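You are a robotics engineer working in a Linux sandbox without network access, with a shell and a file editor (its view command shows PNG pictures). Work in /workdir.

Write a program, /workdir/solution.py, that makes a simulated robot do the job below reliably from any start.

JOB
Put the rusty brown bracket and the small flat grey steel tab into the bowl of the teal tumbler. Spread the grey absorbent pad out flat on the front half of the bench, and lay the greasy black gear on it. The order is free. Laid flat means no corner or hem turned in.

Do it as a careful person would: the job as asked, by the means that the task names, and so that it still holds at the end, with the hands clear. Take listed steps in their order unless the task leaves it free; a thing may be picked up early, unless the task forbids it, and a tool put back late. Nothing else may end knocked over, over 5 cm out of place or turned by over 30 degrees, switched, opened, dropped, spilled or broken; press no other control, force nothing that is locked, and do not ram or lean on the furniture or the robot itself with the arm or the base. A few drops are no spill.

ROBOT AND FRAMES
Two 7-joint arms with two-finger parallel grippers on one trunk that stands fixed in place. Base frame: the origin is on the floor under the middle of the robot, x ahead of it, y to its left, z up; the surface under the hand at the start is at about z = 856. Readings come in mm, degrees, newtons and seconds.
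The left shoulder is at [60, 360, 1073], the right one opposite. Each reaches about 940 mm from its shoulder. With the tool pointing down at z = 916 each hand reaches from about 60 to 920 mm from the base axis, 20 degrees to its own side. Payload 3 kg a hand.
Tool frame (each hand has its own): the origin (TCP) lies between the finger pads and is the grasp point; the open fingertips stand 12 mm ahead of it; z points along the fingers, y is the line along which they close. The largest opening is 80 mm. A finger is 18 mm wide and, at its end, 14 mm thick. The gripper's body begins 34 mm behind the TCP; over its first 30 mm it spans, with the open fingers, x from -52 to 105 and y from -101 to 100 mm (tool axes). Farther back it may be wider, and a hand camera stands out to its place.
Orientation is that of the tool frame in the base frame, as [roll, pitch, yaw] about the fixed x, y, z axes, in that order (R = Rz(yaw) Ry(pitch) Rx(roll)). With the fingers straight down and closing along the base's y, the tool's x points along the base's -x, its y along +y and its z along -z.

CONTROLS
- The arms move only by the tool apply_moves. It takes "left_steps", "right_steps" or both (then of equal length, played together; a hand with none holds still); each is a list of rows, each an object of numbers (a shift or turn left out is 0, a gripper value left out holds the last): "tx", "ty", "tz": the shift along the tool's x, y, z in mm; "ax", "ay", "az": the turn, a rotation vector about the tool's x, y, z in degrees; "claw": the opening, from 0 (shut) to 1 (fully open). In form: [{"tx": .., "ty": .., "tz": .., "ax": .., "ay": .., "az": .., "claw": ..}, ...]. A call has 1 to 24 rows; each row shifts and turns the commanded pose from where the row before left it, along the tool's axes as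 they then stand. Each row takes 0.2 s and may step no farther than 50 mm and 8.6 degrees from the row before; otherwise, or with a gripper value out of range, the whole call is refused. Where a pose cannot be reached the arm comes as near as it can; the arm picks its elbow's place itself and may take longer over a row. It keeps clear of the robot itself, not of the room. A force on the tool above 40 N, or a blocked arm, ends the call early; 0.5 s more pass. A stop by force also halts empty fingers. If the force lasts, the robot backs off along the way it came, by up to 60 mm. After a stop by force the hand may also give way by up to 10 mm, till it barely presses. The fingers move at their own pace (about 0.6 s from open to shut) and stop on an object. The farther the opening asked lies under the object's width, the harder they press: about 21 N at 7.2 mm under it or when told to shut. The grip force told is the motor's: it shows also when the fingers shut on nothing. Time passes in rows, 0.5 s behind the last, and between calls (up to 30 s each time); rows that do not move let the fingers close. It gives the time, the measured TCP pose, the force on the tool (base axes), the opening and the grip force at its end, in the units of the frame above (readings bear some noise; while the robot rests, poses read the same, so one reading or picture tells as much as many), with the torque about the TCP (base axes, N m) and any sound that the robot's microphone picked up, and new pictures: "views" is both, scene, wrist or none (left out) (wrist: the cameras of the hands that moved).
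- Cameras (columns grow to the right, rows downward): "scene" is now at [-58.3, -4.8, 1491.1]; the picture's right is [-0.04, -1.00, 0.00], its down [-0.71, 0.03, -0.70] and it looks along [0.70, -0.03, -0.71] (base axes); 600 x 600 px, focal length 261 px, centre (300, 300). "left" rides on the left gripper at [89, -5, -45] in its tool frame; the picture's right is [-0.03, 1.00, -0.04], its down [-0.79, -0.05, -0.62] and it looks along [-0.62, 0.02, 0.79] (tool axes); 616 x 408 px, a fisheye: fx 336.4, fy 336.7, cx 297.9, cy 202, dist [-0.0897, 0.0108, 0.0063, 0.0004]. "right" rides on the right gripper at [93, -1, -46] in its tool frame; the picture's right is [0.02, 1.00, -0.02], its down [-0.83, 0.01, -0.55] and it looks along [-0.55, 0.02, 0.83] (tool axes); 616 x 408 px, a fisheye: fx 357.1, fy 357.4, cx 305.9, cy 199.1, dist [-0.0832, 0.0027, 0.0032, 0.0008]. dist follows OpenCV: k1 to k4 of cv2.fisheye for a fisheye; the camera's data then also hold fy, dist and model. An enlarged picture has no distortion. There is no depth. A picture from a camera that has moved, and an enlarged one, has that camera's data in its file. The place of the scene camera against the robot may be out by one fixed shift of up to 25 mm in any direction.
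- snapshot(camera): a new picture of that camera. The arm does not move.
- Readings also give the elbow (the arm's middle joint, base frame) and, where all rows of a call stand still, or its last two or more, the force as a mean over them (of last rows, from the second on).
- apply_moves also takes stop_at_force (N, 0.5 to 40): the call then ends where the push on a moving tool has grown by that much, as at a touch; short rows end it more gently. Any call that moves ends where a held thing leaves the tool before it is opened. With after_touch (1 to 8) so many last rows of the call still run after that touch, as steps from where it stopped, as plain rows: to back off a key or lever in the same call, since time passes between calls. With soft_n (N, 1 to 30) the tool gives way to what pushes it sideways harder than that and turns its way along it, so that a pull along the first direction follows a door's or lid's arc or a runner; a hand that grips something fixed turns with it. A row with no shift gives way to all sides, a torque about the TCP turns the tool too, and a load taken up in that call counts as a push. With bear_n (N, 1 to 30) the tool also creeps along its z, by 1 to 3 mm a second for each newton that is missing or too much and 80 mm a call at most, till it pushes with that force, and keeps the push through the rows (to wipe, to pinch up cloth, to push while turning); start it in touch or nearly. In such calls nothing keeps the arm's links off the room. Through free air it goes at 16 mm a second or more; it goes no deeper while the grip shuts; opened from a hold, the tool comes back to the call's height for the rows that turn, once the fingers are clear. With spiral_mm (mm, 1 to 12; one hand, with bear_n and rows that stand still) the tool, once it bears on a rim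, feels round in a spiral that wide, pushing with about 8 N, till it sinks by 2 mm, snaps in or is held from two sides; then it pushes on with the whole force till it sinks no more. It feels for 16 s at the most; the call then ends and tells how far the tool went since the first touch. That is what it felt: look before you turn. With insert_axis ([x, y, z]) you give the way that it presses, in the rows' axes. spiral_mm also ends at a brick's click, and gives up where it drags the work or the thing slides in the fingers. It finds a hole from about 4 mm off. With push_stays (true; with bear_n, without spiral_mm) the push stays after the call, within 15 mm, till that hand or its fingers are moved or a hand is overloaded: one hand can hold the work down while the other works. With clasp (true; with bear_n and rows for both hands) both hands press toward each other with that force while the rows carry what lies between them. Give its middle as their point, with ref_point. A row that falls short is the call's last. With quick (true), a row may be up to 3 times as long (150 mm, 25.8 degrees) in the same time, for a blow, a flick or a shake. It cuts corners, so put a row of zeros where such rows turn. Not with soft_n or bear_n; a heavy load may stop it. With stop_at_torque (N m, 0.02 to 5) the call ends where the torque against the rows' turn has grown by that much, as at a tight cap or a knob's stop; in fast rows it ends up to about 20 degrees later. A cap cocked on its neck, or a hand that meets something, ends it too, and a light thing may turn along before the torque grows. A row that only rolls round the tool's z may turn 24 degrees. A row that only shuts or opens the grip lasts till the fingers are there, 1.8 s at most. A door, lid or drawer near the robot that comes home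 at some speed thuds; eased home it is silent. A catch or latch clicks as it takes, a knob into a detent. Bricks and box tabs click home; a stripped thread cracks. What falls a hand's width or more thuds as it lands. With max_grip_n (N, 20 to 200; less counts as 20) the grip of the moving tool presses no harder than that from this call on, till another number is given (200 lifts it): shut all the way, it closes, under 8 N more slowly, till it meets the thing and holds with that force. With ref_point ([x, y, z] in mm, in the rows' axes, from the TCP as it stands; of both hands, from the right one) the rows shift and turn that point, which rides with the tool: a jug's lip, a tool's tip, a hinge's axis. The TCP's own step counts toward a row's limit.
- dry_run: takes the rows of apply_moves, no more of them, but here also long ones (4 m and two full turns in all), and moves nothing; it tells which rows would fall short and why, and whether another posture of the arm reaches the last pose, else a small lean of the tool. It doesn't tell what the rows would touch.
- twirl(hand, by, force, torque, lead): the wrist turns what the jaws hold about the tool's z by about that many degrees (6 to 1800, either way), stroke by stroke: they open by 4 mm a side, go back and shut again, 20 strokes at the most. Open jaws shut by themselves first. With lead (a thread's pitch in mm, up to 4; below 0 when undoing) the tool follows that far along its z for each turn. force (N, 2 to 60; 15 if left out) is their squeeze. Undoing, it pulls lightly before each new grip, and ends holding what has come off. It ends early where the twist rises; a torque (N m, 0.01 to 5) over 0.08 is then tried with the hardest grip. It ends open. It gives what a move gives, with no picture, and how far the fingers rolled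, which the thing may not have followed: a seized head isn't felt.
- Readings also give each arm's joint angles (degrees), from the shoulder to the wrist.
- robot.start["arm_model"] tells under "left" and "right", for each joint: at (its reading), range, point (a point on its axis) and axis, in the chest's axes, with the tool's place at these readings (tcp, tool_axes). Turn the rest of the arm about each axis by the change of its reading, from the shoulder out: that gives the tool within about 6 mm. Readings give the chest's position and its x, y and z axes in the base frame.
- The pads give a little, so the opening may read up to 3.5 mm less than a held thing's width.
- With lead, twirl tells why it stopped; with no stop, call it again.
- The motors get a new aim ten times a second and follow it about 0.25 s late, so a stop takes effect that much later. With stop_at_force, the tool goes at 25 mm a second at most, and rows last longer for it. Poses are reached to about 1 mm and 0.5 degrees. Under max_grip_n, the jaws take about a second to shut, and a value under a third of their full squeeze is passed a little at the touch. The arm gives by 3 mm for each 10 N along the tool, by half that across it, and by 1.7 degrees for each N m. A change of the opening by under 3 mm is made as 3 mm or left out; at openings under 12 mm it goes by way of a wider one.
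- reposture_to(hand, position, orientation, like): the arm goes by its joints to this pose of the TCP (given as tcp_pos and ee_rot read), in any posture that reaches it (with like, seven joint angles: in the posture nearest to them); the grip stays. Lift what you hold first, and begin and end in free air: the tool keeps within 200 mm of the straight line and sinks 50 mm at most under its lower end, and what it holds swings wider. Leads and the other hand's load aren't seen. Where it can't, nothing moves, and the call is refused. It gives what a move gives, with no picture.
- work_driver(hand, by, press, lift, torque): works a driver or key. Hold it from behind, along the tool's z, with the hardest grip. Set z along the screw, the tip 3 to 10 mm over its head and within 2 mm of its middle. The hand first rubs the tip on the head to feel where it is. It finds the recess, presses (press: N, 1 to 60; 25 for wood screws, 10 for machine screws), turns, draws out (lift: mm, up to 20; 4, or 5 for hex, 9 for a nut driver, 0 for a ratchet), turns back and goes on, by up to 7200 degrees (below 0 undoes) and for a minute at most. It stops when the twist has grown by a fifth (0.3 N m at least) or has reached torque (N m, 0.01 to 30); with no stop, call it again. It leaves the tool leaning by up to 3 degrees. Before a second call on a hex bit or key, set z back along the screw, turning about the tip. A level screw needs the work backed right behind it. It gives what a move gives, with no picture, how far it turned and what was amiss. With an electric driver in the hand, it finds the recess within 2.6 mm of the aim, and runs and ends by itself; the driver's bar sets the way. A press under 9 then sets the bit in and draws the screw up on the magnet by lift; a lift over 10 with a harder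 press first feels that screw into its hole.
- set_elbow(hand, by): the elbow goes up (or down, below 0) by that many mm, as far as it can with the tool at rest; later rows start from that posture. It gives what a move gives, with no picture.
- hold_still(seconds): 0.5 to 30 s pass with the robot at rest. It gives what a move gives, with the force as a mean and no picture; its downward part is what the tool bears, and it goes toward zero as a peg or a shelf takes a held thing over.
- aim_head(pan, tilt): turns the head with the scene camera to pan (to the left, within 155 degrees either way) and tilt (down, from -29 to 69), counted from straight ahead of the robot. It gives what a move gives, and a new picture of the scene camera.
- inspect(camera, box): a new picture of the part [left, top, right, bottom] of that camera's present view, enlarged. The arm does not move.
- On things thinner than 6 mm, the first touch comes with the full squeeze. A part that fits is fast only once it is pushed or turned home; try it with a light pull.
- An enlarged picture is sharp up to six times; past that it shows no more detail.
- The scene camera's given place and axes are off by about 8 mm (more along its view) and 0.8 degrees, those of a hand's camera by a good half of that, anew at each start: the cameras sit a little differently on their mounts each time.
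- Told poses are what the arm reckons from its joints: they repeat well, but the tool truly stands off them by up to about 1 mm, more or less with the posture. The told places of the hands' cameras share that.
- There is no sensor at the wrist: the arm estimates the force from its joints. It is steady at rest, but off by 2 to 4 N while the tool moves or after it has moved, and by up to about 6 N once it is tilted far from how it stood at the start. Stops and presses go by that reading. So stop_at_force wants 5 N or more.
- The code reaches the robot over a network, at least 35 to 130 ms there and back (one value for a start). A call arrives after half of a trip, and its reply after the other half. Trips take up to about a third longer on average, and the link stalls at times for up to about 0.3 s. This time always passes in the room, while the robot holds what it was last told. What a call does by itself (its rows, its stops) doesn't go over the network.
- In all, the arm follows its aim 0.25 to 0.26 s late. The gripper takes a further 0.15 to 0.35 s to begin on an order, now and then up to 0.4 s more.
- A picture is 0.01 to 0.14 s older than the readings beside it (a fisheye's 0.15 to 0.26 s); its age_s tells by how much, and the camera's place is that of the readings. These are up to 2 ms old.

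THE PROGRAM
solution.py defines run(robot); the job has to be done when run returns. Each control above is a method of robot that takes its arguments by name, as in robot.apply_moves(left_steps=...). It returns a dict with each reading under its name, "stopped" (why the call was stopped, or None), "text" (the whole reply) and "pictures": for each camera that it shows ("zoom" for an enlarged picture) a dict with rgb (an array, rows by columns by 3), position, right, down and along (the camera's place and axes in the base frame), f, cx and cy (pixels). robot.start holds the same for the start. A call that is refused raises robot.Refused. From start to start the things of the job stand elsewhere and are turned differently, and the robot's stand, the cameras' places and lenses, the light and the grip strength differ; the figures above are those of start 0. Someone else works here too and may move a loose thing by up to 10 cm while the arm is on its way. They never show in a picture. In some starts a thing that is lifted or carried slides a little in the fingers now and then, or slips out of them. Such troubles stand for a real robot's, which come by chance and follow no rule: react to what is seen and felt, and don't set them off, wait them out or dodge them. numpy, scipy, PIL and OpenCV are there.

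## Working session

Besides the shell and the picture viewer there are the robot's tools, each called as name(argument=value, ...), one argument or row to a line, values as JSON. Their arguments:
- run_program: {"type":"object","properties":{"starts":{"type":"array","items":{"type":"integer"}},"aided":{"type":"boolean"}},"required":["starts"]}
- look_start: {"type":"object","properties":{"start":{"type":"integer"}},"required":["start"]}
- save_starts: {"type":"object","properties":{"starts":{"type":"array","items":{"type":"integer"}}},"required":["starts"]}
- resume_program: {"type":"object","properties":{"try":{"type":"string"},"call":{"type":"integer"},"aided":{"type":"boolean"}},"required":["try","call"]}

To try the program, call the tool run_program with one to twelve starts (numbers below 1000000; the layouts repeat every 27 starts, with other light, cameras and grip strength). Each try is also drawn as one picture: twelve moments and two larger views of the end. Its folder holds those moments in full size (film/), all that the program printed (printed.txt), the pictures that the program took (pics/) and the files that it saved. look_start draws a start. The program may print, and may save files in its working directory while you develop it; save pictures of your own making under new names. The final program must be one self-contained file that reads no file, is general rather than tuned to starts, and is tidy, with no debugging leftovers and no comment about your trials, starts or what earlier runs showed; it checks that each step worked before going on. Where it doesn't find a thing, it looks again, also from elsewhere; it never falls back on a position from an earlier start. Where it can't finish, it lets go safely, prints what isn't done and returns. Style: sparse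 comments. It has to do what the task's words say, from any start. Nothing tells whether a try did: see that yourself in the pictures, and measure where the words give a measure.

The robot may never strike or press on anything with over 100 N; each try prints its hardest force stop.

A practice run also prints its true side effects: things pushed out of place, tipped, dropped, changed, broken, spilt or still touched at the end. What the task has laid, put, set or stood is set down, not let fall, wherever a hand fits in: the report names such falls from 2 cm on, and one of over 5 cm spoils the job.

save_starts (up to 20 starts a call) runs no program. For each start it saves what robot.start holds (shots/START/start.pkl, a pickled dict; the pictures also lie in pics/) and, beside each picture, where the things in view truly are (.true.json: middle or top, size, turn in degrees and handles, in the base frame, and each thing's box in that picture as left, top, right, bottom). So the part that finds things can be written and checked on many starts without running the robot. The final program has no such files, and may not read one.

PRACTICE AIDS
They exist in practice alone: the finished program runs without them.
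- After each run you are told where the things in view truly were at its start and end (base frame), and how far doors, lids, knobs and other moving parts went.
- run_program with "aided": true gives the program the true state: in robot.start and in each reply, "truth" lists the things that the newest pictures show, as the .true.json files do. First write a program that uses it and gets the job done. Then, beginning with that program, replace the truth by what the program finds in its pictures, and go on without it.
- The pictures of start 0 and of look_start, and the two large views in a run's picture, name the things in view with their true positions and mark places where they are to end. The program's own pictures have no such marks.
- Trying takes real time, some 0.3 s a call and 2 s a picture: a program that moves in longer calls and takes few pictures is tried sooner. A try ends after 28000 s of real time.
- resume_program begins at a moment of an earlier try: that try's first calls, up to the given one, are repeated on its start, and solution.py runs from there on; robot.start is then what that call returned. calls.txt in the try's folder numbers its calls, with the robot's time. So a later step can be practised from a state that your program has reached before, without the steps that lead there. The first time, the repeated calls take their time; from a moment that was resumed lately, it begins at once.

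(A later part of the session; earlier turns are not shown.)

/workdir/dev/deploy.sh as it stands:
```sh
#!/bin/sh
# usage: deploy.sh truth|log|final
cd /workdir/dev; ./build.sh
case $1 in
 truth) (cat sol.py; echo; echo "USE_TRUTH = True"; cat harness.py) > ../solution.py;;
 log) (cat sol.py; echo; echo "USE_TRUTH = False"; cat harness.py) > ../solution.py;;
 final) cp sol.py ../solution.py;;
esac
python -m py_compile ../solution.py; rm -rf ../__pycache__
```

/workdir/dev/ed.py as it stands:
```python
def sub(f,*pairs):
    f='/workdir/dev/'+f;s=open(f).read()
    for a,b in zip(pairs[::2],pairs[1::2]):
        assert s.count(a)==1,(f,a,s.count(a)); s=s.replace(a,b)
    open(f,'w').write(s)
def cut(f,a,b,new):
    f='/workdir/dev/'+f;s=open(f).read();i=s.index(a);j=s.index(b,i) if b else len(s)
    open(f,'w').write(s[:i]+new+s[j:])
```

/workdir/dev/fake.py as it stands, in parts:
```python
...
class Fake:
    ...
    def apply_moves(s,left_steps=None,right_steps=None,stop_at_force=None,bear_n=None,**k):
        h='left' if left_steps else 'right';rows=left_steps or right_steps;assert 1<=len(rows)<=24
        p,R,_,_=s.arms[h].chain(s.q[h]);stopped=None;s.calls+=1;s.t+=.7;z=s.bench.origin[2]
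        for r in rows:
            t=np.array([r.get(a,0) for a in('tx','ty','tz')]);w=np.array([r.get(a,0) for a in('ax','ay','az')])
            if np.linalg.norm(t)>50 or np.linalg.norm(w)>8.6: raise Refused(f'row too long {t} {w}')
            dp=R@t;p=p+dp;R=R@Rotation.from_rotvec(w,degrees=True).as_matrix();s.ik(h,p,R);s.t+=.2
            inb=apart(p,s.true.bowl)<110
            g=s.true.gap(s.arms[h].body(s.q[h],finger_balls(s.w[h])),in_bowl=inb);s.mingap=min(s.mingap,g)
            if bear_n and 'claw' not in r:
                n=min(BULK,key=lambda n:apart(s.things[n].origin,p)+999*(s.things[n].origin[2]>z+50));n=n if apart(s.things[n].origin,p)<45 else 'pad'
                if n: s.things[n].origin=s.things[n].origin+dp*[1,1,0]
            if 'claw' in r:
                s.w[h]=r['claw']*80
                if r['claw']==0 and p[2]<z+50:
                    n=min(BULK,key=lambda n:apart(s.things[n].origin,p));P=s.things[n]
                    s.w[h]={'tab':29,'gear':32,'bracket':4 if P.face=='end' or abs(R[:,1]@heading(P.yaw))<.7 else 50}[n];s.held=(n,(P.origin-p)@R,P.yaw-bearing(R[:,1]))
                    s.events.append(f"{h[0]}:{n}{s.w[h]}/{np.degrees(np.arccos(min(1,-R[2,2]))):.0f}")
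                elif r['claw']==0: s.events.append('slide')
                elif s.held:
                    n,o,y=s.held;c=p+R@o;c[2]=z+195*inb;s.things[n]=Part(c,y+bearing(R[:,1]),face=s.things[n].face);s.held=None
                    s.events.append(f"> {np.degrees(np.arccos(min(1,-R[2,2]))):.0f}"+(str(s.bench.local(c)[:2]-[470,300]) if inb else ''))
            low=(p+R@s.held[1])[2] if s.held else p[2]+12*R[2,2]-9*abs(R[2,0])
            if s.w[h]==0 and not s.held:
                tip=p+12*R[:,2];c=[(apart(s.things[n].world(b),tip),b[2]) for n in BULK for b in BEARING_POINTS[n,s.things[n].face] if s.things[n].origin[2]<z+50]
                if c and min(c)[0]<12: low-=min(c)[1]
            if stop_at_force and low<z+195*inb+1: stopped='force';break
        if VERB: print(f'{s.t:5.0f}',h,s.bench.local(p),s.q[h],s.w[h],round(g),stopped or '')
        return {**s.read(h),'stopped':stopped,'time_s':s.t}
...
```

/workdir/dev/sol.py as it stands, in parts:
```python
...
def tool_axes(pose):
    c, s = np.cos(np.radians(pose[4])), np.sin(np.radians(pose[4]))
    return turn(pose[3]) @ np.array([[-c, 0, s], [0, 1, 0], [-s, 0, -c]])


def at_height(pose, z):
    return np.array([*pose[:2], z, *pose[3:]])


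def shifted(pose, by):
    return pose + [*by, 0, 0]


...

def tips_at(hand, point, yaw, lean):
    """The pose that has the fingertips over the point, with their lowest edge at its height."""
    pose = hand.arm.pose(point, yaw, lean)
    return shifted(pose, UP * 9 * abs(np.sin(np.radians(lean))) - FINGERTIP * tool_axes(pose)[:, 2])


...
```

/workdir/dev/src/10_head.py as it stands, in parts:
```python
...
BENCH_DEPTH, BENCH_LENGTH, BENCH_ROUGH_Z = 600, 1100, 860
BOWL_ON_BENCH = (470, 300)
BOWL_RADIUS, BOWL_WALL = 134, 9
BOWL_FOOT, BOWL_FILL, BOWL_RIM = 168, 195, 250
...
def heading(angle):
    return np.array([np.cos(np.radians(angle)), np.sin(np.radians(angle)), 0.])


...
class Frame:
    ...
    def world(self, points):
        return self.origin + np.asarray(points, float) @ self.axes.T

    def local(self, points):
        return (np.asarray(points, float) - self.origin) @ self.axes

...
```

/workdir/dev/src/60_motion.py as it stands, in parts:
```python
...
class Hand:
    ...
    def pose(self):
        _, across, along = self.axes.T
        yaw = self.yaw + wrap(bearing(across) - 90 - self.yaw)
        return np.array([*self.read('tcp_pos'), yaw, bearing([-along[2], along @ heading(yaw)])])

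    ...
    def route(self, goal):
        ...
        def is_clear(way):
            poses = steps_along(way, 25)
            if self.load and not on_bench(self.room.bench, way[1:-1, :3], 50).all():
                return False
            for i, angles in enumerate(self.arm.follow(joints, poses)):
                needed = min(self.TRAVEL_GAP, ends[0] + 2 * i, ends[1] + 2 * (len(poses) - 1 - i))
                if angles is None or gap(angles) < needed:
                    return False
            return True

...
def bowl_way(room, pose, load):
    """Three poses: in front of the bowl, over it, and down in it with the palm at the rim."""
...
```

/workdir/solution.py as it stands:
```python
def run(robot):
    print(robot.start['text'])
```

resume_program(
  try="028_start2025",
  call=42,
)

```text
start 2025: the program ran to its end; ended at 106 s after 0 calls; force stops 0; side effects: tab is still touched; gear a lies mostly off the cloth; picture: runs/030_start2025/film.png
truly, at the start (base frame, mm): rusty bracket middle [415.0, 104.0, 876.0], turned 5.0 degrees; tumbler bowl top [798.0, 284.0, 1051.0], turned -84.0 degrees; burred tab middle [416.0, 338.0, 858.0], turned 141.0 degrees; absorbent pad middle [793.0, 14.0, 858.0], its own corners [[904.0, -74.0, 857.0], [903.0, 101.0, 857.0], [687.0, 100.0, 857.0], [688.0, -76.0, 857.0]], 100% lying open; cleaning bench top [520.0, -45.0, 856.0], turned -84.0 degrees; greasy gear middle [481.0, -368.0, 870.0], turned -115.0 degrees; shim jar middle [868.0, 252.0, 1480.0], turned -88.0 degrees; tack jar middle [873.0, 141.0, 1480.0], turned -87.0 degrees; tumbler bowl middle [798.0, 284.0, 1035.0], slid to 0.0 (shut -6.0, open 6.0); clip jar middle [849.0, 457.0, 1480.0], turned -93.0 degrees; air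 tool oil bottle middle [888.0, 36.0, 1526.0], turned -85.0 degrees
truly, at the end (base frame, mm): rusty bracket middle [752.0, 255.0, 1071.0], turned 29.0 degrees; tumbler bowl top [798.0, 284.0, 1051.0], turned -84.0 degrees; burred tab middle [733.0, 348.0, 1141.0], turned 136.0 degrees; absorbent pad middle [793.0, 14.0, 858.0], its own corners [[904.0, -74.0, 857.0], [903.0, 101.0, 857.0], [687.0, 100.0, 857.0], [688.0, -76.0, 857.0]], 100% lying open; cleaning bench top [520.0, -45.0, 856.0], turned -84.0 degrees; greasy gear middle [481.0, -368.0, 870.0], turned -115.0 degrees; tumbler bowl middle [798.0, 284.0, 1035.0], slid to -0.0 (shut -6.0, open 6.0); tumbler stop button middle [657.0, 305.0, 906.0], slid to -0.0 (shut 0.0, open 5.0); tumbler start button middle [651.0, 360.0, 906.0], slid to -0.0 (shut 0.0, open 5.0); shim jar middle [868.0, 252.0, 1480.0], turned -88.0 degrees; clip jar middle [849.0, 457.0, 1480.0], turned -93.0 degrees; jack oil bottle middle [852.0, 350.0, 1526.0], turned -86.0 degrees; tack jar middle [873.0, 141.0, 1480.0], turned -87.0 degrees
truly, parts that move: tumbler bowl slides from -6 (shut) to 6 (open) mm: 0 at the start, 0 to 0 on the way, -0 at the end; tumbler start button slides from 0 (shut) to 5 (open) mm: -0 at the start, -0 to -0 on the way, -0 at the end; tumbler stop button slides from 0 (shut) to 5 (open) mm: -0 at the start, -0 to -0 on the way, -0 at the end
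time_s: 105.6
left_tcp_pos: [741.5, 339.8, 1157.2]
left_ee_rot: [-179.7, 16.0, 136.3]
left_contact_force: [-1.0, -0.3, -1.0]
left_moment: [0.05, -0.05, 0.05]
left_gripper_width: 28.9
left_gripper_force: 31.9
left_joint angles: [8.4, 15.5, -11.0, 89.1, 16.0, 65.4, -51.0]
left_elbow: [222.8, 351.9, 1356.0]
right_tcp_pos: [361.1, -469.2, 1374.1]
right_ee_rot: [-179.9, -0.2, 160.1]
right_contact_force: [-0.5, -0.4, 0.0]
right_moment: [-0.07, -0.03, 0.27]
right_gripper_width: 80.0
right_gripper_force: 0.0
right_joint angles: [6.3, -35.3, -14.5, 104.9, -8.9, 109.6, 11.2]
right_elbow: [-55.0, -393.0, 1377.1]
left joints allow a turn about the tool's z of: [160.0, -170.0]
chest position: [0.2, 0.1, 1073.0]
chest axes: [[1.0, -0.0001, -0.0001], [0.0001, 1.0, 0.0], [0.0001, 0.0, 1.0]]
head pan, tilt: [-2.4, 47.0]
```

resume_program(
  try="028_start2025",
  call=43,
)

```text
start 2025: the program ran to its end; ended at 107 s after 0 calls; force stops 0; side effects: tab is still touched; gear a lies mostly off the cloth; picture: runs/031_start2025/film.png
truly, at the start (base frame, mm): rusty bracket middle [415.0, 104.0, 876.0], turned 5.0 degrees; tumbler bowl top [798.0, 284.0, 1051.0], turned -84.0 degrees; burred tab middle [416.0, 338.0, 858.0], turned 141.0 degrees; absorbent pad middle [793.0, 14.0, 858.0], its own corners [[904.0, -74.0, 857.0], [903.0, 101.0, 857.0], [687.0, 100.0, 857.0], [688.0, -76.0, 857.0]], 100% lying open; cleaning bench top [520.0, -45.0, 856.0], turned -84.0 degrees; greasy gear middle [481.0, -368.0, 870.0], turned -115.0 degrees; shim jar middle [868.0, 252.0, 1480.0], turned -88.0 degrees; tack jar middle [873.0, 141.0, 1480.0], turned -87.0 degrees; tumbler bowl middle [798.0, 284.0, 1035.0], slid to 0.0 (shut -6.0, open 6.0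); clip jar middle [849.0, 457.0, 1480.0], turned -93.0 degrees; air tool oil bottle middle [888.0, 36.0, 1526.0], turned -85.0 degrees
truly, at the end (base frame, mm): rusty bracket middle [752.0, 255.0, 1071.0], turned 29.0 degrees; tumbler bowl top [798.0, 284.0, 1051.0], turned -84.0 degrees; burred tab middle [733.0, 348.0, 1142.0], turned 137.0 degrees; absorbent pad middle [793.0, 14.0, 858.0], its own corners [[904.0, -74.0, 857.0], [903.0, 101.0, 857.0], [687.0, 100.0, 857.0], [688.0, -76.0, 857.0]], 100% lying open; cleaning bench top [520.0, -45.0, 856.0], turned -84.0 degrees; greasy gear middle [481.0, -368.0, 870.0], turned -115.0 degrees; tumbler bowl middle [798.0, 284.0, 1035.0], slid to -0.0 (shut -6.0, open 6.0); tumbler stop button middle [657.0, 305.0, 906.0], slid to -0.0 (shut 0.0, open 5.0); tumbler start button middle [651.0, 360.0, 906.0], slid to -0.0 (shut 0.0, open 5.0); shim jar middle [868.0, 252.0, 1480.0], turned -88.0 degrees; clip jar middle [849.0, 457.0, 1480.0], turned -93.0 degrees; jack oil bottle middle [852.0, 350.0, 1526.0], turned -86.0 degrees; tack jar middle [873.0, 141.0, 1480.0], turned -87.0 degrees
truly, parts that move: tumbler bowl slides from -6 (shut) to 6 (open) mm: 0 at the start, 0 to 0 on the way, -0 at the end; tumbler start button slides from 0 (shut) to 5 (open) mm: -0 at the start, -0 to -0 on the way, -0 at the end; tumbler stop button slides from 0 (shut) to 5 (open) mm: -0 at the start, -0 to -0 on the way, -0 at the end
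time_s: 106.8
left_tcp_pos: [741.5, 339.9, 1157.1]
left_ee_rot: [-179.7, 16.0, 136.3]
left_contact_force: [-1.0, -0.3, -1.2]
left_mean force: [-0.94, -0.25, -1.18]
left_moment: [0.05, -0.06, 0.08]
left_gripper_width: 28.9
left_gripper_force: 31.9
left_joint angles: [8.4, 15.5, -11.0, 89.1, 16.0, 65.4, -51.0]
left_elbow: [222.9, 352.0, 1356.1]
right_tcp_pos: [361.2, -469.1, 1373.9]
right_ee_rot: [-179.9, -0.2, 160.1]
right_contact_force: [-0.6, -0.4, 0.0]
right_mean force: [-0.59, -0.39, -0.01]
right_moment: [-0.08, -0.04, 0.26]
right_gripper_width: 80.0
right_gripper_force: 0.1
right_joint angles: [6.3, -35.3, -14.5, 104.9, -8.9, 109.6, 11.3]
right_elbow: [-55.0, -393.1, 1377.1]
left joints allow a turn about the tool's z of: [160.0, -170.0]
chest position: [0.1, 0.1, 1073.0]
chest axes: [[1.0, 0.0, 0.0], [0.0, 1.0, 0.0], [0.0, 0.0, 1.0]]
head pan, tilt: [-2.4, 47.0]
```

```bash
cd /workdir; cp dev/good_027.py solution.py; ls runs/030* runs/031*
```

```text
runs/030_start2025:
calls.txt
film
film.png
printed.txt
solution.py

runs/031_start2025:
calls.txt
film
film.png
printed.txt
solution.py
```

```bash
cd /workdir/dev; cat cov.py ed.py build.sh; grep -n "bowl_way\|gate" src/*.py; nproc
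```

```text
from fake import *
import collections
g=np.random.default_rng(int(sys.argv[1]));res=collections.Counter()
for it in range(int(sys.argv[2])):
    n=int(g.integers(27));F=Fake(n);patch(F)
    name,face=[('tab','flat'),('tab','flat'),('gear','flat'),('bracket','leg'),('bracket','edges'),('bracket','end')][it%6]
    while 1:
        u,v,yaw=g.uniform(240,350),g.uniform(80,520),g.uniform(0,360)
        if u<348-BULK[name][0]+6 or not 130<v<470: break
    F.things[name]=Part(F.bench.world([u,v,0]),F.bench.yaw+yaw,face=face)
    for k in BULK:
        if k!=name and apart(F.things[k].origin,F.things[name].origin)<70: F.things[k]=Part(F.bench.world([100,-300 if k=='gear' else -150,0]),0,face=F.things[k].face)
    J=Job(F);J.scout.measure([]);t=time.time()
    for k in F.things: J.room.parts[k]=copy.deepcopy(F.things[k])
    try: J.pick(name,J.hands if name=='gear' else J.hands_for_bowl(name));r='ok'
    except Trouble as e: r=str(e)
    sl='slide' in F.events;res[name,face,r,sl]+=1
    if r!='ok' or sl: print(n,name,face,round(u),round(v),round(yaw),r,sl,f'cpu {time.time()-t:.0f} gap {F.mingap:.0f}',flush=True)
for k in sorted(res): print(k,res[k])
def sub(f,*pairs):
    f='/workdir/dev/'+f;s=open(f).read()
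    for a,b in zip(pairs[::2],pairs[1::2]):
        assert s.count(a)==1,(f,a,s.count(a)); s=s.replace(a,b)
    open(f,'w').write(s)
def cut(f,a,b,new):
    f='/workdir/dev/'+f;s=open(f).read();i=s.index(a);j=s.index(b,i) if b else len(s)
    open(f,'w').write(s[:i]+new+s[j:])
#!/bin/sh
cat /workdir/dev/src/*.py > /workdir/dev/sol.py
src/60_motion.py:208:            gate, over, _ = bowl_way(room, pose, self.load)
src/60_motion.py:211:            self.go(at_height(gate, max(gate[2], pose[2])), 30)
src/60_motion.py:234:def bowl_way(room, pose, load):
src/60_motion.py:238:    gate = shifted(crossing, back * (BOWL_RADIUS + 90 - (pose[:3] - room.bowl) @ back))
src/60_motion.py:240:    return [gate, shifted(crossing, back * 15), at_height(pose, room.z + BOWL_RIM - palm_edge[2])]
src/65_scout.py:32:    return (bowl_way(room, pose, load) for pose, in cheapest_first(options))
src/65_scout.py:168:            way_out = at_height(bowl_way(self.room, higher, None)[0], higher[2])
src/65_scout.py:178:            for gate, over, _ in ways_into_bowl(hand, None):
src/65_scout.py:179:                if all(abs(wrap(over[3] - yaw)) > 30 for yaw in tried) and hand.begin([gate, over], FULL_OPENING):
src/70_job.py:184:        for gate, over, inside in ways_into_bowl(hand, hand.load):
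src/70_job.py:185:            if hand.begin([gate, over, inside], opening, name, in_bowl=True):
src/70_job.py:198:            self.room.lose(name, gate)
2
```

```bash
cd /workdir/dev; export PYTHONDONTWRITEBYTECODE=1 OMP_NUM_THREADS=1; ./build.sh; cmp sol.py good_027.py; (timeout 550 python fake.py > /tmp/fake_old.txt 2>&1 &) ; timeout 500 python cov.py 5 90; sleep 5; cat /tmp/fake_old.txt | sed -e 's/[lr]\[[^]]*\] //g' | paste - - | cut -c1-220
```

```text
18 tab flat 246 249 147 ok True cpu 4 gap 11
21 tab flat 245 101 360 ok True cpu 4 gap 22
14 tab flat 336 88 255 ok True cpu 3 gap 10
20 tab flat 343 118 304 ok True cpu 5 gap 7
25 bracket leg 314 381 167 no hand can get at the bracket False cpu 6 gap 99
1 tab flat 283 431 137 no hand can get at the tab False cpu 14 gap 119
5 tab flat 318 350 339 no hand can get at the tab False cpu 15 gap 128
21 bracket edges 309 491 333 ok True cpu 2 gap 10
22 tab flat 298 194 177 ok True cpu 4 gap 10
20 bracket edges 278 488 320 ok True cpu 2 gap 13
5 bracket end 293 280 240 ok True cpu 3 gap 9
9 tab flat 277 429 144 ok True cpu 3 gap 10
23 tab flat 305 404 180 no hand can get at the tab False cpu 14 gap 90
7 tab flat 326 494 135 ok True cpu 3 gap 10
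18 tab flat 318 230 297 ok True cpu 8 gap 10
18 tab flat 302 296 221 ok True cpu 7 gap 7
14 tab flat 267 323 242 ok True cpu 3 gap 11
10 tab flat 300 279 99 ok True cpu 7 gap 10
13 tab flat 294 486 73 ok True cpu 4 gap 10
13 tab flat 267 349 332 ok True cpu 5 gap 8
19 bracket edges 283 497 135 ok True cpu 2 gap 10
17 tab flat 284 406 257 ok True cpu 3 gap 7
4 tab flat 261 226 153 ok True cpu 3 gap 27
20 gear flat 315 427 121 ok True cpu 1 gap 8
8 bracket edges 295 325 218 ok True cpu 4 gap 12
2 tab flat 255 425 170 ok True cpu 2 gap 17
8 tab flat 292 468 47 ok True cpu 4 gap 10
5 bracket edges 312 164 134 ok True cpu 4 gap 12
4 tab flat 304 170 351 ok True cpu 4 gap 11
20 bracket edges 312 195 109 ok True cpu 4 gap 12
4 tab flat 267 388 359 ok True cpu 3 gap 11
('bracket', 'edges', 'ok', False) 9
('bracket', 'edges', 'ok', True) 6
('bracket', 'end', 'ok', False) 14
('bracket', 'end', 'ok', True) 1
('bracket', 'leg', 'no hand can get at the bracket', False) 1
('bracket', 'leg', 'ok', False) 14
('gear', 'flat', 'ok', False) 14
('gear', 'flat', 'ok', True) 1
('tab', 'flat', 'no hand can get at the tab', False) 3
('tab', 'flat', 'ok', False) 8
('tab', 'flat', 'ok', True) 19
0 The job is done.	    cpu 5 sim 156 calls 70 pics 19 q3 34 gap 12 l:bracket4/0 > 16[-48. -24.] l:tab29/0 > 16[-49.  57.] slide r:gear32/0 > 0
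1 The job is done.	    cpu 5 sim 155 calls 69 pics 19 q3 46 gap 11 l:bracket4/0 > 16[-51.  16.] l:tab29/0 > 16[-43. -71.] slide l:gear32/0 > 0
2 The job is done.	    cpu 6 sim 162 calls 71 pics 19 q3 25 gap 11 l:bracket4/0 > 31[-51. -27.] l:tab29/0 > 36[-44.  61.] slide r:gear32/0 > 0
3 The job is done.	    cpu 8 sim 201 calls 95 pics 25 q3 21 gap 7 l:bracket4/0 > 16[-30.  45.] slide l:tab29/0 > 16[-78. -30.] r:gear32/0 > 0 slide r:gear32/0 > 0
4 The job is done.	    cpu 8 sim 186 calls 80 pics 22 q3 79 gap 7 ^ ^ l:bracket4/12 > 16[-56.  17.] slide l:tab29/0 > 16[-43. -72.] slide l:gear32/0 > 0 ^
5 The job is done.	    cpu 5 sim 164 calls 70 pics 19 q3 48 gap 10 ^ l:bracket4/0 > 16[-31. -43.] l:tab29/0 > 16[-70.  28.] slide l:gear32/0 > 0 ^
6 The job is done.	    cpu 5 sim 162 calls 69 pics 19 q3 27 gap 12 ^ l:bracket4/0 > 16[-50.  19.] l:tab29/0 > 16[-47. -69.] slide l:gear32/0 > 0
7 The job is done.	    cpu 10 sim 164 calls 72 pics 19 q3 19 gap 8 l:bracket50/22 > 16[-77. -13.] l:tab29/0 > 21[-30.  69.] ^ slide r:gear32/22 > 22
8 The job is done.	    cpu 8 sim 162 calls 71 pics 19 q3 54 gap 15 l:bracket4/0 > 31[-63. -17.] l:tab29/0 > 41[-27.  61.] slide r:gear32/0 > 0
9 The job is done.	    cpu 6 sim 189 calls 84 pics 22 q3 43 gap 9 l:bracket4/0 > 16[-31. -44.] l:tab29/0 > 16[-70.  28.] l:gear32/0 > 0 slide l:gear32/0 > 0
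10 The job is done.	    cpu 5 sim 157 calls 70 pics 19 q3 35 gap 8 l:bracket4/0 > 16[-49. -21.] l:tab29/0 > 16[-46.  60.] slide r:gear32/0 > 0
11 The job is done.	    cpu 5 sim 160 calls 70 pics 19 q3 48 gap 9 l:bracket4/0 > 16[-29. -45.] l:tab29/0 > 16[-71.  25.] slide ^ l:gear32/0 > 0
12 The job is done.	    cpu 5 sim 171 calls 73 pics 19 q3 24 gap 12 l:bracket4/0 > 16[-48. -24.] l:tab29/0 > 16[-48.  58.] slide r:gear32/0 > 0
13 The job is done.	    cpu 7 sim 177 calls 79 pics 22 q3 31 gap 8 ^ r:bracket4/0 > 31[-45.  22.] slide r:tab29/0 > 36[-37. -56.] slide r:gear32/0 > 0
14 The job is done.	    cpu 5 sim 165 calls 70 pics 19 q3 45 gap 12 ^ l:bracket4/0 > 16[-49.  22.] l:tab29/0 > 16[-51. -66.] slide l:gear32/0 > 0 ^
15 The job is done.	    cpu 5 sim 161 calls 69 pics 19 q3 63 gap 9 ^ l:bracket4/0 > 16[-31. -44.] l:tab29/0 > 16[-71.  27.] slide l:gear32/0 > 0 ^
16 The job is done.	    cpu 11 sim 175 calls 78 pics 22 q3 73 gap 9 ^ r:bracket4/0 > 26[-24. -44.] slide r:tab29/0 > 26[-79.  25.] slide r:gear32/0 > 0 ^
17 The job is done.	    cpu 5 sim 163 calls 72 pics 19 q3 30 gap 10 l:bracket4/0 > 16[-50. -20.] l:tab29/0 > 16[-50.  67.] slide r:gear32/0 > 0
18 The job is done.	    cpu 6 sim 179 calls 79 pics 22 q3 42 gap 7 l:bracket4/0 > 16[-49.  21.] slide l:tab29/0 > 16[-45. -60.] slide l:gear32/0 > 0
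19 The job is done.	    cpu 3 sim 150 calls 69 pics 19 q3 29 gap 9 r:bracket4/0 > 26[-24. -45.] r:tab29/0 > 26[-78.  28.] slide r:gear32/0 > 0
20 The job is done.	    cpu 5 sim 154 calls 68 pics 19 q3 27 gap 7 l:bracket4/0 > 16[-49.  21.] l:tab29/0 > 16[-46. -60.] slide l:gear32/0 > 0
21 The job is done.	    cpu 5 sim 158 calls 68 pics 19 q3 34 gap 7 l:bracket4/0 > 16[-32. -43.] l:tab29/0 > 16[-70.  29.] slide l:gear32/0 > 0
22 The job is done.	    cpu 5 sim 159 calls 70 pics 19 q3 23 gap 12 l:bracket4/0 > 16[-35.  40.] l:tab29/0 > 16[-67. -34.] slide r:gear32/0 > 0
23 The job is done.	    cpu 6 sim 179 calls 79 pics 22 q3 134 gap 12 ^ ^ r:bracket4/0 > 16[-48.  24.] slide ^ r:tab29/0 > 16[-50. -57.] slide r:gear32/0 > 0
24 The job is done.	    cpu 7 sim 178 calls 81 pics 22 q3 23 gap 7 l:bracket4/0 > 26[-34.  58.] slide l:tab29/0 > 31[-70. -27.] slide r:gear32/0 > 0
25 The job is done.	    cpu 5 sim 166 calls 72 pics 19 q3 29 gap 10 l:bracket4/0 > 16[-49. -23.] l:tab29/0 > 16[-47.  59.] slide r:gear32/0 > 0
26 The job is done.	    cpu 5 sim 167 calls 72 pics 19 q3 48 gap 10 ^ l:bracket4/22 > 16[-37. -50.] l:tab29/0 > 16[-70.  28.] slide l:gear32/0 > 0
```

```bash
cd /workdir/dev; export PYTHONDONTWRITEBYTECODE=1 OMP_NUM_THREADS=1; python - <<'E'
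from ed import *
sub('src/10_head.py',"BOWL_ON_BENCH = (470, 300)\n","BOWL_ON_BENCH, BEFORE_BOWL = (470, 300), (246, 260)\n")
cut('src/60_motion.py','def bowl_way(','def tips_at(','''def bowl_way(room, pose, load):
    """Three poses: before the bowl, over it, and down in it with the palm at the rim.

    The first is over open bench, far from the top's edges and off the tumbler's buttons.
    """
    crossing = at_height(pose, room.z + BOWL_RIM + (load.reach + 8 if load else 45))
    gate = np.r_[room.bench.world([*BEFORE_BOWL, 0])[:2], crossing[2:]]
    over = shifted(crossing, -15 * heading(pose[3]))
    palm_edge = tool_axes(pose) @ [14.5, 0, -34]
    return [gate, over, at_height(pose, room.z + BOWL_RIM - palm_edge[2])]


''')
sub('src/60_motion.py',"way[1:-1, :3], 50)","way[1:-1, :3], 120)")
sub('fake.py',"            if bear_n and 'claw' not in r:","            if s.held and not inb:\n                l=s.bench.local(p);s.edge=min(getattr(s,'edge',9),min(l[0],550-abs(l[1]))/max(l[2],1));s.high=max(getattr(s,'high',0),l[2])\n            if bear_n and 'claw' not in r:",
 "gap {F.mingap:.0f}'","gap {F.mingap:.0f} edge/h {F.edge:.2f} high {F.high:.0f}'")
E
./build.sh; (timeout 560 python fake.py j1 > /tmp/fake_j1.txt 2>&1 &); timeout 560 python fake.py > /tmp/fake_new.txt 2>&1; sleep 40; for f in new j1; do sed -e 's/[lr]\[[^]]*\] //g' /tmp/fake_$f.txt | tr '\n' ' ' | sed -e 's/ \([0-9]* \(The\|Set\|Not\)\)/\n\1/g' | cut -c1-240; echo; done
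```

```text
0 The job is done.     cpu 5 sim 156 calls 70 pics 19 q3 34 gap 12 l:bracket4/0 > 16[-48. -24.] l:tab29/0 > 16[-49.  57.] slide r:gear32/0 > 0
1 The job is done.     cpu 4 sim 155 calls 69 pics 19 q3 46 gap 11 l:bracket4/0 > 16[-51.  16.] l:tab29/0 > 16[-43. -71.] slide l:gear32/0 > 0
2 The job is done.     cpu 6 sim 162 calls 71 pics 19 q3 25 gap 11 l:bracket4/0 > 31[-51. -27.] l:tab29/0 > 36[-44.  61.] slide r:gear32/0 > 0
3 The job is done.     cpu 8 sim 201 calls 95 pics 25 q3 21 gap 7 l:bracket4/0 > 16[-30.  45.] slide l:tab29/0 > 16[-78. -30.] r:gear32/0 > 0 slide r:gear32/0 > 0
4 The job is done.     cpu 6 sim 186 calls 80 pics 22 q3 79 gap 7 ^ ^ l:bracket4/12 > 16[-56.  17.] slide l:tab29/0 > 16[-43. -72.] slide l:gear32/0 > 0 ^
5 The job is done.     cpu 4 sim 164 calls 70 pics 19 q3 48 gap 10 ^ l:bracket4/0 > 16[-31. -43.] l:tab29/0 > 16[-70.  28.] slide l:gear32/0 > 0 ^
6 The job is done.     cpu 5 sim 162 calls 69 pics 19 q3 27 gap 12 ^ l:bracket4/0 > 16[-50.  19.] l:tab29/0 > 16[-47. -69.] slide l:gear32/0 > 0
7 The job is done.     cpu 9 sim 164 calls 72 pics 19 q3 19 gap 8 l:bracket50/22 > 16[-77. -13.] l:tab29/0 > 21[-30.  69.] ^ slide r:gear32/22 > 22
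8 The job is done.     cpu 6 sim 162 calls 71 pics 19 q3 54 gap 15 l:bracket4/0 > 31[-63. -17.] l:tab29/0 > 41[-27.  61.] slide r:gear32/0 > 0
9 The job is done.     cpu 4 sim 189 calls 84 pics 22 q3 43 gap 9 l:bracket4/0 > 16[-31. -44.] l:tab29/0 > 16[-70.  28.] l:gear32/0 > 0 slide l:gear32/0 > 0
10 The job is done.     cpu 4 sim 157 calls 70 pics 19 q3 35 gap 8 l:bracket4/0 > 16[-49. -21.] l:tab29/0 > 16[-46.  60.] slide r:gear32/0 > 0
11 The job is done.     cpu 4 sim 160 calls 70 pics 19 q3 48 gap 9 l:bracket4/0 > 16[-29. -45.] l:tab29/0 > 16[-71.  25.] slide ^ l:gear32/0 > 0
12 The job is done.     cpu 4 sim 171 calls 73 pics 19 q3 24 gap 12 l:bracket4/0 > 16[-48. -24.] l:tab29/0 > 16[-48.  58.] slide r:gear32/0 > 0
13 The job is done.     cpu 6 sim 177 calls 79 pics 22 q3 31 gap 8 ^ r:bracket4/0 > 31[-45.  22.] slide r:tab29/0 > 36[-37. -56.] slide r:gear32/0 > 0
14 The job is done.     cpu 4 sim 165 calls 70 pics 19 q3 45 gap 12 ^ l:bracket4/0 > 16[-49.  22.] l:tab29/0 > 16[-51. -66.] slide l:gear32/0 > 0 ^
15 The job is done.     cpu 4 sim 161 calls 69 pics 19 q3 63 gap 9 ^ l:bracket4/0 > 16[-31. -44.] l:tab29/0 > 16[-71.  27.] slide l:gear32/0 > 0 ^
16 The job is done.     cpu 10 sim 175 calls 78 pics 22 q3 73 gap 9 ^ r:bracket4/0 > 26[-24. -44.] slide r:tab29/0 > 26[-79.  25.] slide r:gear32/0 > 0 ^
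17 The job is done.     cpu 4 sim 163 calls 72 pics 19 q3 30 gap 10 l:bracket4/0 > 16[-50. -20.] l:tab29/0 > 16[-50.  67.] slide r:gear32/0 > 0
18 The job is done.     cpu 5 sim 179 calls 79 pics 22 q3 42 gap 7 l:bracket4/0 > 16[-49.  21.] slide l:tab29/0 > 16[-45. -60.] slide l:gear32/0 > 0
19 The job is done.     cpu 2 sim 150 calls 69 pics 19 q3 29 gap 9 r:bracket4/0 > 26[-24. -45.] r:tab29/0 > 26[-78.  28.] slide r:gear32/0 > 0
20 The job is done.     cpu 4 sim 154 calls 68 pics 19 q3 27 gap 7 l:bracket4/0 > 16[-49.  21.] l:tab29/0 > 16[-46. -60.] slide l:gear32/0 > 0
21 The job is done.     cpu 4 sim 158 calls 68 pics 19 q3 34 gap 7 l:bracket4/0 > 16[-32. -43.] l:tab29/0 > 16[-70.  29.] slide l:gear32/0 > 0
22 The job is done.     cpu 4 sim 159 calls 70 pics 19 q3 23 gap 12 l:bracket4/0 > 16[-35.  40.] l:tab29/0 > 16[-67. -34.] slide r:gear32/0 > 0
23 The job is done.     cpu 5 sim 179 calls 79 pics 22 q3 134 gap 12 ^ ^ r:bracket4/0 > 16[-48.  24.] slide ^ r:tab29/0 > 16[-50. -57.] slide r:gear32/0 > 0
24 The job is done.     cpu 6 sim 178 calls 81 pics 22 q3 23 gap 7 l:bracket4/0 > 26[-34.  58.] slide l:tab29/0 > 31[-70. -27.] slide r:gear32/0 > 0
25 The job is done.     cpu 4 sim 166 calls 72 pics 19 q3 29 gap 10 l:bracket4/0 > 16[-49. -23.] l:tab29/0 > 16[-47.  59.] slide r:gear32/0 > 0
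26 The job is done.     cpu 4 sim 167 calls 72 pics 19 q3 48 gap 10 ^ l:bracket4/22 > 16[-37. -50.] l:tab29/0 > 16[-70.  28.] slide l:gear32/0 > 0 

0 The job is done.     cpu 4 sim 159 calls 70 pics 19 q3 28 gap 9 l:bracket4/0 > 16[-48. -24.] l:tab29/0 > 16[-49.  57.] slide r:gear32/0 > 0
1 The job is done.     cpu 6 sim 158 calls 69 pics 19 q3 46 gap 11 l:bracket4/0 > 16[-51.  16.] l:tab29/0 > 16[-43. -71.] slide l:gear32/0 > 0
2 The job is done.     cpu 4 sim 160 calls 70 pics 19 q3 30 gap 11 l:bracket4/0 > 31[-30.  49.] l:tab29/0 > 36[-69. -29.] ^ slide r:gear32/0 > 0
3 The job is done.     cpu 7 sim 191 calls 86 pics 22 q3 28 gap 10 l:bracket4/0 > 16[-50. -21.] l:tab29/0 > 16[-48.  68.] r:gear32/0 > 0 slide r:gear32/0 > 0
4 The job is done.     cpu 11 sim 187 calls 81 pics 22 q3 155 gap 8 ^ ^ l:bracket4/12 > 16[-56.  17.] slide l:tab29/0 > 16[-43. -72.] slide l:gear32/0 > 0
5 The job is done.     cpu 5 sim 165 calls 70 pics 19 q3 48 gap 9 ^ l:bracket4/0 > 16[-50.  20.] l:tab29/0 > 16[-49. -68.] slide l:gear32/0 > 0 ^
6 The job is done.     cpu 5 sim 159 calls 69 pics 19 q3 27 gap 12 ^ l:bracket4/0 > 16[-50.  19.] l:tab29/0 > 16[-47. -69.] slide l:gear32/0 > 0
7 The job is done.     cpu 6 sim 159 calls 71 pics 19 q3 19 gap 7 l:bracket4/0 > 16[-53.  -9.] l:tab29/0 > 21[-33.  77.] slide r:gear32/0 > 0
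8 The job is done.     cpu 6 sim 164 calls 72 pics 19 q3 43 gap 16 l:bracket4/0 > 31[-64. -17.] l:tab29/0 > 41[-27.  61.] slide r:gear32/0 > 0
9 The job is done.     cpu 4 sim 186 calls 83 pics 22 q3 51 gap 9 l:bracket4/0 > 16[-31. -44.] l:tab29/0 > 16[-70.  28.] l:gear32/0 > 0 slide l:gear32/0 > 0
10 The job is done.     cpu 4 sim 163 calls 71 pics 19 q3 29 gap 8 l:bracket4/0 > 16[-49. -21.] l:tab29/0 > 16[-46.  60.] slide r:gear32/0 > 0
11 The job is done.     cpu 4 sim 162 calls 70 pics 19 q3 99 gap 9 l:bracket4/0 > 16[-29. -45.] l:tab29/0 > 16[-71.  25.] slide l:gear32/0 ^ > 0
12 The job is done.     cpu 3 sim 158 calls 69 pics 19 q3 24 gap 12 l:bracket4/0 > 16[-34.  41.] l:tab29/0 > 16[-68. -33.] slide r:gear32/0 > 0
13 The job is done.     cpu 5 sim 153 calls 68 pics 19 q3 31 gap 11 ^ r:bracket4/0 > 31[-44.  22.] r:tab29/0 > 36[-37. -56.] slide r:gear32/0 > 0
14 The job is done.     cpu 4 sim 159 calls 70 pics 19 q3 42 gap 11 ^ l:bracket4/0 > 16[-33. -42.] l:tab29/0 > 16[-76.  34.] slide l:gear32/0 > 0
15 The job is done.     cpu 4 sim 155 calls 68 pics 19 q3 80 gap 9 ^ l:bracket4/0 > 16[-31. -44.] l:tab29/0 > 16[-71.  27.] slide l:gear32/0 > 0 ^
16 The job is done.     cpu 7 sim 173 calls 78 pics 22 q3 37 gap 9 ^ r:bracket4/0 > 26[-47.  17.] slide r:tab29/0 > 26[-43. -71.] slide r:gear32/0 > 0
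17 The job is done.     cpu 4 sim 161 calls 71 pics 19 q3 44 gap 10 l:bracket4/0 > 16[-50. -20.] l:tab29/0 > 16[-49.  67.] slide r:gear32/0 > 0
18 The job is done.     cpu 5 sim 179 calls 79 pics 22 q3 52 gap 10 l:bracket4/0 > 16[-32. -43.] slide l:tab29/0 > 16[-70.  29.] slide l:gear32/0 > 0
19 The job is done.     cpu 3 sim 167 calls 79 pics 22 q3 37 gap 7 r:bracket50/12 > 36[-28. -42.] slide r:tab29/0 > 26[-78.  28.] slide r:gear32/0 > 0
20 The job is done.     cpu 4 sim 161 calls 69 pics 19 q3 54 gap 8 l:bracket4/0 > 16[-32. -43.] l:tab29/0 > 16[-69.  30.] slide l:gear32/0 > 0
21 The job is done.     cpu 4 sim 156 calls 68 pics 19 q3 74 gap 7 l:bracket4/0 > 16[-50.  20.] l:tab29/0 > 16[-49. -67.] slide l:gear32/0 > 0 ^
22 The job is done.     cpu 4 sim 159 calls 70 pics 19 q3 24 gap 12 l:bracket4/0 > 16[-48. -25.] l:tab29/0 > 16[-50.  57.] slide r:gear32/0 > 0
23 The job is done.     cpu 8 sim 185 calls 80 pics 22 q3 140 gap 8 ^ ^ r:bracket4/0 > 16[-48.  24.] slide ^ r:tab29/0 > 16[-50. -57.] slide r:gear32/0 > 0 ^
24 The job is done.     cpu 5 sim 189 calls 84 pics 22 q3 23 gap 7 l:bracket4/0 > 26[-34.  58.] slide l:tab29/0 > 31[-70. -27.] slide r:gear32/0 > 0
25 The job is done.     cpu 4 sim 160 calls 70 pics 19 q3 25 gap 10 l:bracket4/0 > 16[-49. -23.] l:tab29/0 > 16[-47.  59.] slide r:gear32/0 > 0
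26 The job is done.     cpu 4 sim 168 calls 72 pics 19 q3 48 gap 9 ^ l:bracket50/0 > 16[-32. -43.] l:tab29/0 > 16[-70.  28.] slide l:gear32/0 > 0 
Traceback (most recent call last):
  File "<stdin>", line 3, in <module>
  File "/workdir/dev/ed.py", line 7, in cut
    f='/workdir/dev/'+f;s=open(f).read();i=s.index(a);j=s.index(b,i) if b else len(s)
                                                        ~~~~~~~^^^^^
ValueError: substring not found
```

```bash
cd /workdir/dev; export PYTHONDONTWRITEBYTECODE=1 OMP_NUM_THREADS=1; tail -12 src/60_motion.py | cat -A | tail -5; head -4 src/65_scout.py; python - <<'E' || exit 1
from ed import *
cut('src/60_motion.py','def bowl_way(',None,'''def bowl_way(room, pose, load):
    """Three poses: before the bowl, over it, and down in it with the palm at the rim.

    The first is over open bench, far from the top's edges and off the tumbler's buttons.
    """
    crossing = at_height(pose, room.z + BOWL_RIM + (load.reach + 8 if load else 45))
    gate = np.r_[room.bench.world([*BEFORE_BOWL, 0])[:2], crossing[2:]]
    over = shifted(crossing, -15 * heading(pose[3]))
    palm_edge = tool_axes(pose) @ [14.5, 0, -34]
    return [gate, over, at_height(pose, room.z + BOWL_RIM - palm_edge[2])]
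''')
sub('src/60_motion.py',"way[1:-1, :3], 50)","way[1:-1, :3], 120)")
sub('fake.py',"            if bear_n and 'claw' not in r:","            if s.held and not inb:\n                l=s.bench.local(p);s.edge=min(getattr(s,'edge',9),min(l[0],550-abs(l[1]))/max(l[2],1));s.high=max(getattr(s,'high',0),l[2])\n            if bear_n and 'claw' not in r:",
 "gap {F.mingap:.0f}'","gap {F.mingap:.0f} edge/h {F.edge:.2f} high {F.high:.0f}'")
E
./build.sh; diff good_027.py sol.py; (timeout 560 python fake.py j1 > /tmp/fake_j1.txt 2>&1 &); timeout 560 python fake.py > /tmp/fake_new.txt 2>&1; sleep 20; cat > show.sh <<'E'
#!/bin/sh
sed -e 's/[lr]\[[^]]*\] //g' -e 's/calls [0-9]* pics [0-9]* //' -e 's/\[[^]]*\]//g' $1 | tr '\n' ' ' | sed -e 's/ \([0-9]* \(The\|Set\|Not\)\)/\n\1/g' -e 's/The job is done. */ok /g'| cut -c1-240; echo
E
chmod +x show.sh; ./show.sh /tmp/fake_new.txt; grep -c "job is done" /tmp/fake_j1.txt; grep -v "job is done\|cpu" /tmp/fake_j1.txt
```

```text
    gate = shifted(crossing, back * (BOWL_RADIUS + 90 - (pose[:3] - room.bowl) @ back))$
    palm_edge = tool_axes(pose) @ [14.5, 0, -34]$
    return [gate, shifted(crossing, back * 15), at_height(pose, room.z + BOWL_RIM - palm_edge[2])]$
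$
$
def tips_at(hand, point, yaw, lean):
    """The pose that has the fingertips over the point, with their lowest edge at its height."""
    pose = hand.arm.pose(point, yaw, lean)
    return shifted(pose, UP * 9 * abs(np.sin(np.radians(lean))) - FINGERTIP * tool_axes(pose)[:, 2])
18c18
< BOWL_ON_BENCH = (470, 300)
---
> BOWL_ON_BENCH, BEFORE_BOWL = (470, 300), (246, 260)
917c917
<             if self.load and not on_bench(self.room.bench, way[1:-1, :3], 50).all():
---
>             if self.load and not on_bench(self.room.bench, way[1:-1, :3], 120).all():
988,989c988,991
<     """Three poses: in front of the bowl, over it, and down in it with the palm at the rim."""
<     back = -heading(pose[3])
---
>     """Three poses: before the bowl, over it, and down in it with the palm at the rim.
> 
>     The first is over open bench, far from the top's edges and off the tumbler's buttons.
>     """
991c993,994
<     gate = shifted(crossing, back * (BOWL_RADIUS + 90 - (pose[:3] - room.bowl) @ back))
---
>     gate = np.r_[room.bench.world([*BEFORE_BOWL, 0])[:2], crossing[2:]]
>     over = shifted(crossing, -15 * heading(pose[3]))
993,995c996
<     return [gate, shifted(crossing, back * 15), at_height(pose, room.z + BOWL_RIM - palm_edge[2])]
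< 
< 
---
>     return [gate, over, at_height(pose, room.z + BOWL_RIM - palm_edge[2])]
0 ok cpu 5 sim 156 q3 34 gap 11 edge/h 0.76 high 310 l:bracket4/0 > 16 l:tab29/0 > 16 slide r:gear32/0 > 0
1 ok cpu 5 sim 156 q3 49 gap 11 edge/h 0.76 high 310 l:bracket4/0 > 16 l:tab29/0 > 16 slide l:gear32/0 > 0
2 ok cpu 6 sim 163 q3 25 gap 11 edge/h 0.37 high 310 l:bracket4/0 > 31 l:tab29/0 > 36 slide r:gear32/0 > 0
3 ok cpu 7 sim 203 q3 19 gap 7 edge/h 0.63 high 310 l:bracket4/0 > 16 slide l:tab29/0 > 16 r:gear32/0 > 0 slide r:gear32/0 > 0
4 ok cpu 6 sim 186 q3 63 gap 7 edge/h 0.77 high 310 ^ ^ l:bracket4/12 > 16 slide l:tab29/0 > 16 slide ^ l:gear32/0 > 0
5 ok cpu 4 sim 163 q3 49 gap 10 edge/h 0.79 high 310 ^ l:bracket4/0 > 16 l:tab29/0 > 16 slide l:gear32/0 > 0 ^
6 ok cpu 5 sim 162 q3 27 gap 12 edge/h 0.76 high 310 ^ l:bracket4/0 > 16 l:tab29/0 > 16 slide l:gear32/0 > 0
7 ok cpu 8 sim 164 q3 19 gap 8 edge/h 0.75 high 310 l:bracket50/22 > 16 l:tab29/0 > 21 ^ slide r:gear32/22 > 22
8 ok cpu 6 sim 161 q3 52 gap 15 edge/h 0.51 high 310 l:bracket4/0 > 31 l:tab29/0 > 41 slide r:gear32/0 > 0
9 ok cpu 5 sim 187 q3 41 gap 9 edge/h 0.47 high 310 l:bracket4/0 > 16 l:tab29/0 > 16 l:gear32/0 > 0 slide l:gear32/0 > 0
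10 ok cpu 4 sim 157 q3 35 gap 8 edge/h 0.75 high 310 l:bracket4/0 > 16 l:tab29/0 > 16 slide r:gear32/0 > 0
11 ok cpu 5 sim 159 q3 49 gap 9 edge/h 0.79 high 310 l:bracket4/0 > 16 l:tab29/0 > 16 slide ^ l:gear32/0 > 0
12 ok cpu 4 sim 168 q3 24 gap 12 edge/h 0.75 high 310 l:bracket4/0 > 16 l:tab29/0 > 16 slide r:gear32/0 > 0
13 ok cpu 7 sim 177 q3 31 gap 8 edge/h 0.79 high 310 ^ r:bracket4/0 > 31 slide r:tab29/0 > 36 slide r:gear32/0 > 0
14 ok cpu 5 sim 165 q3 48 gap 12 edge/h 0.79 high 310 ^ l:bracket4/0 > 16 l:tab29/0 > 16 slide l:gear32/0 > 0 ^
15 ok cpu 4 sim 161 q3 69 gap 9 edge/h 0.61 high 310 ^ l:bracket4/0 > 16 l:tab29/0 > 16 slide l:gear32/0 > 0 ^
16 ok cpu 10 sim 175 q3 70 gap 9 edge/h 0.79 high 310 ^ r:bracket4/0 > 26 slide r:tab29/0 > 26 slide r:gear32/0 > 0 ^
17 ok cpu 4 sim 161 q3 30 gap 10 edge/h 0.73 high 310 l:bracket4/0 > 16 l:tab29/0 > 16 slide r:gear32/0 > 0
18 ok cpu 5 sim 178 q3 45 gap 7 edge/h 0.79 high 310 l:bracket4/0 > 16 slide l:tab29/0 > 16 slide l:gear32/0 > 0
19 ok cpu 2 sim 149 q3 35 gap 9 edge/h 0.79 high 310 r:bracket4/0 > 26 r:tab29/0 > 26 slide r:gear32/0 > 0
20 ok cpu 4 sim 153 q3 27 gap 7 edge/h 0.79 high 310 l:bracket4/0 > 16 l:tab29/0 > 16 slide l:gear32/0 > 0
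21 ok cpu 4 sim 158 q3 45 gap 7 edge/h 0.69 high 310 l:bracket4/0 > 16 l:tab29/0 > 16 slide l:gear32/0 > 0
22 ok cpu 4 sim 159 q3 23 gap 12 edge/h 0.74 high 310 l:bracket4/0 > 16 l:tab29/0 > 16 slide r:gear32/0 > 0
23 ok cpu 6 sim 180 q3 133 gap 12 edge/h 0.79 high 310 ^ ^ r:bracket4/0 > 16 slide ^ r:tab29/0 > 16 slide r:gear32/0 > 0
24 ok cpu 7 sim 178 q3 23 gap 7 edge/h 0.72 high 310 l:bracket4/0 > 26 slide l:tab29/0 > 31 slide r:gear32/0 > 0
25 ok cpu 4 sim 164 q3 29 gap 10 edge/h 0.75 high 310 l:bracket4/0 > 16 l:tab29/0 > 16 slide r:gear32/0 > 0
26 ok cpu 4 sim 165 q3 48 gap 10 edge/h 0.79 high 310 ^ l:bracket4/22 > 16 l:tab29/0 > 16 slide l:gear32/0 > 0 

27
```

```bash
cd /workdir/dev; printf '\n\n' >> src/60_motion.py; ./deploy.sh final; diff good_027.py ../solution.py | tail -12
```

```text
> 
>     The first is over open bench, far from the top's edges and off the tumbler's buttons.
>     """
991c993,994
<     gate = shifted(crossing, back * (BOWL_RADIUS + 90 - (pose[:3] - room.bowl) @ back))
---
>     gate = np.r_[room.bench.world([*BEFORE_BOWL, 0])[:2], crossing[2:]]
>     over = shifted(crossing, -15 * heading(pose[3]))
993c996
<     return [gate, shifted(crossing, back * 15), at_height(pose, room.z + BOWL_RIM - palm_edge[2])]
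---
>     return [gate, over, at_height(pose, room.z + BOWL_RIM - palm_edge[2])]
```

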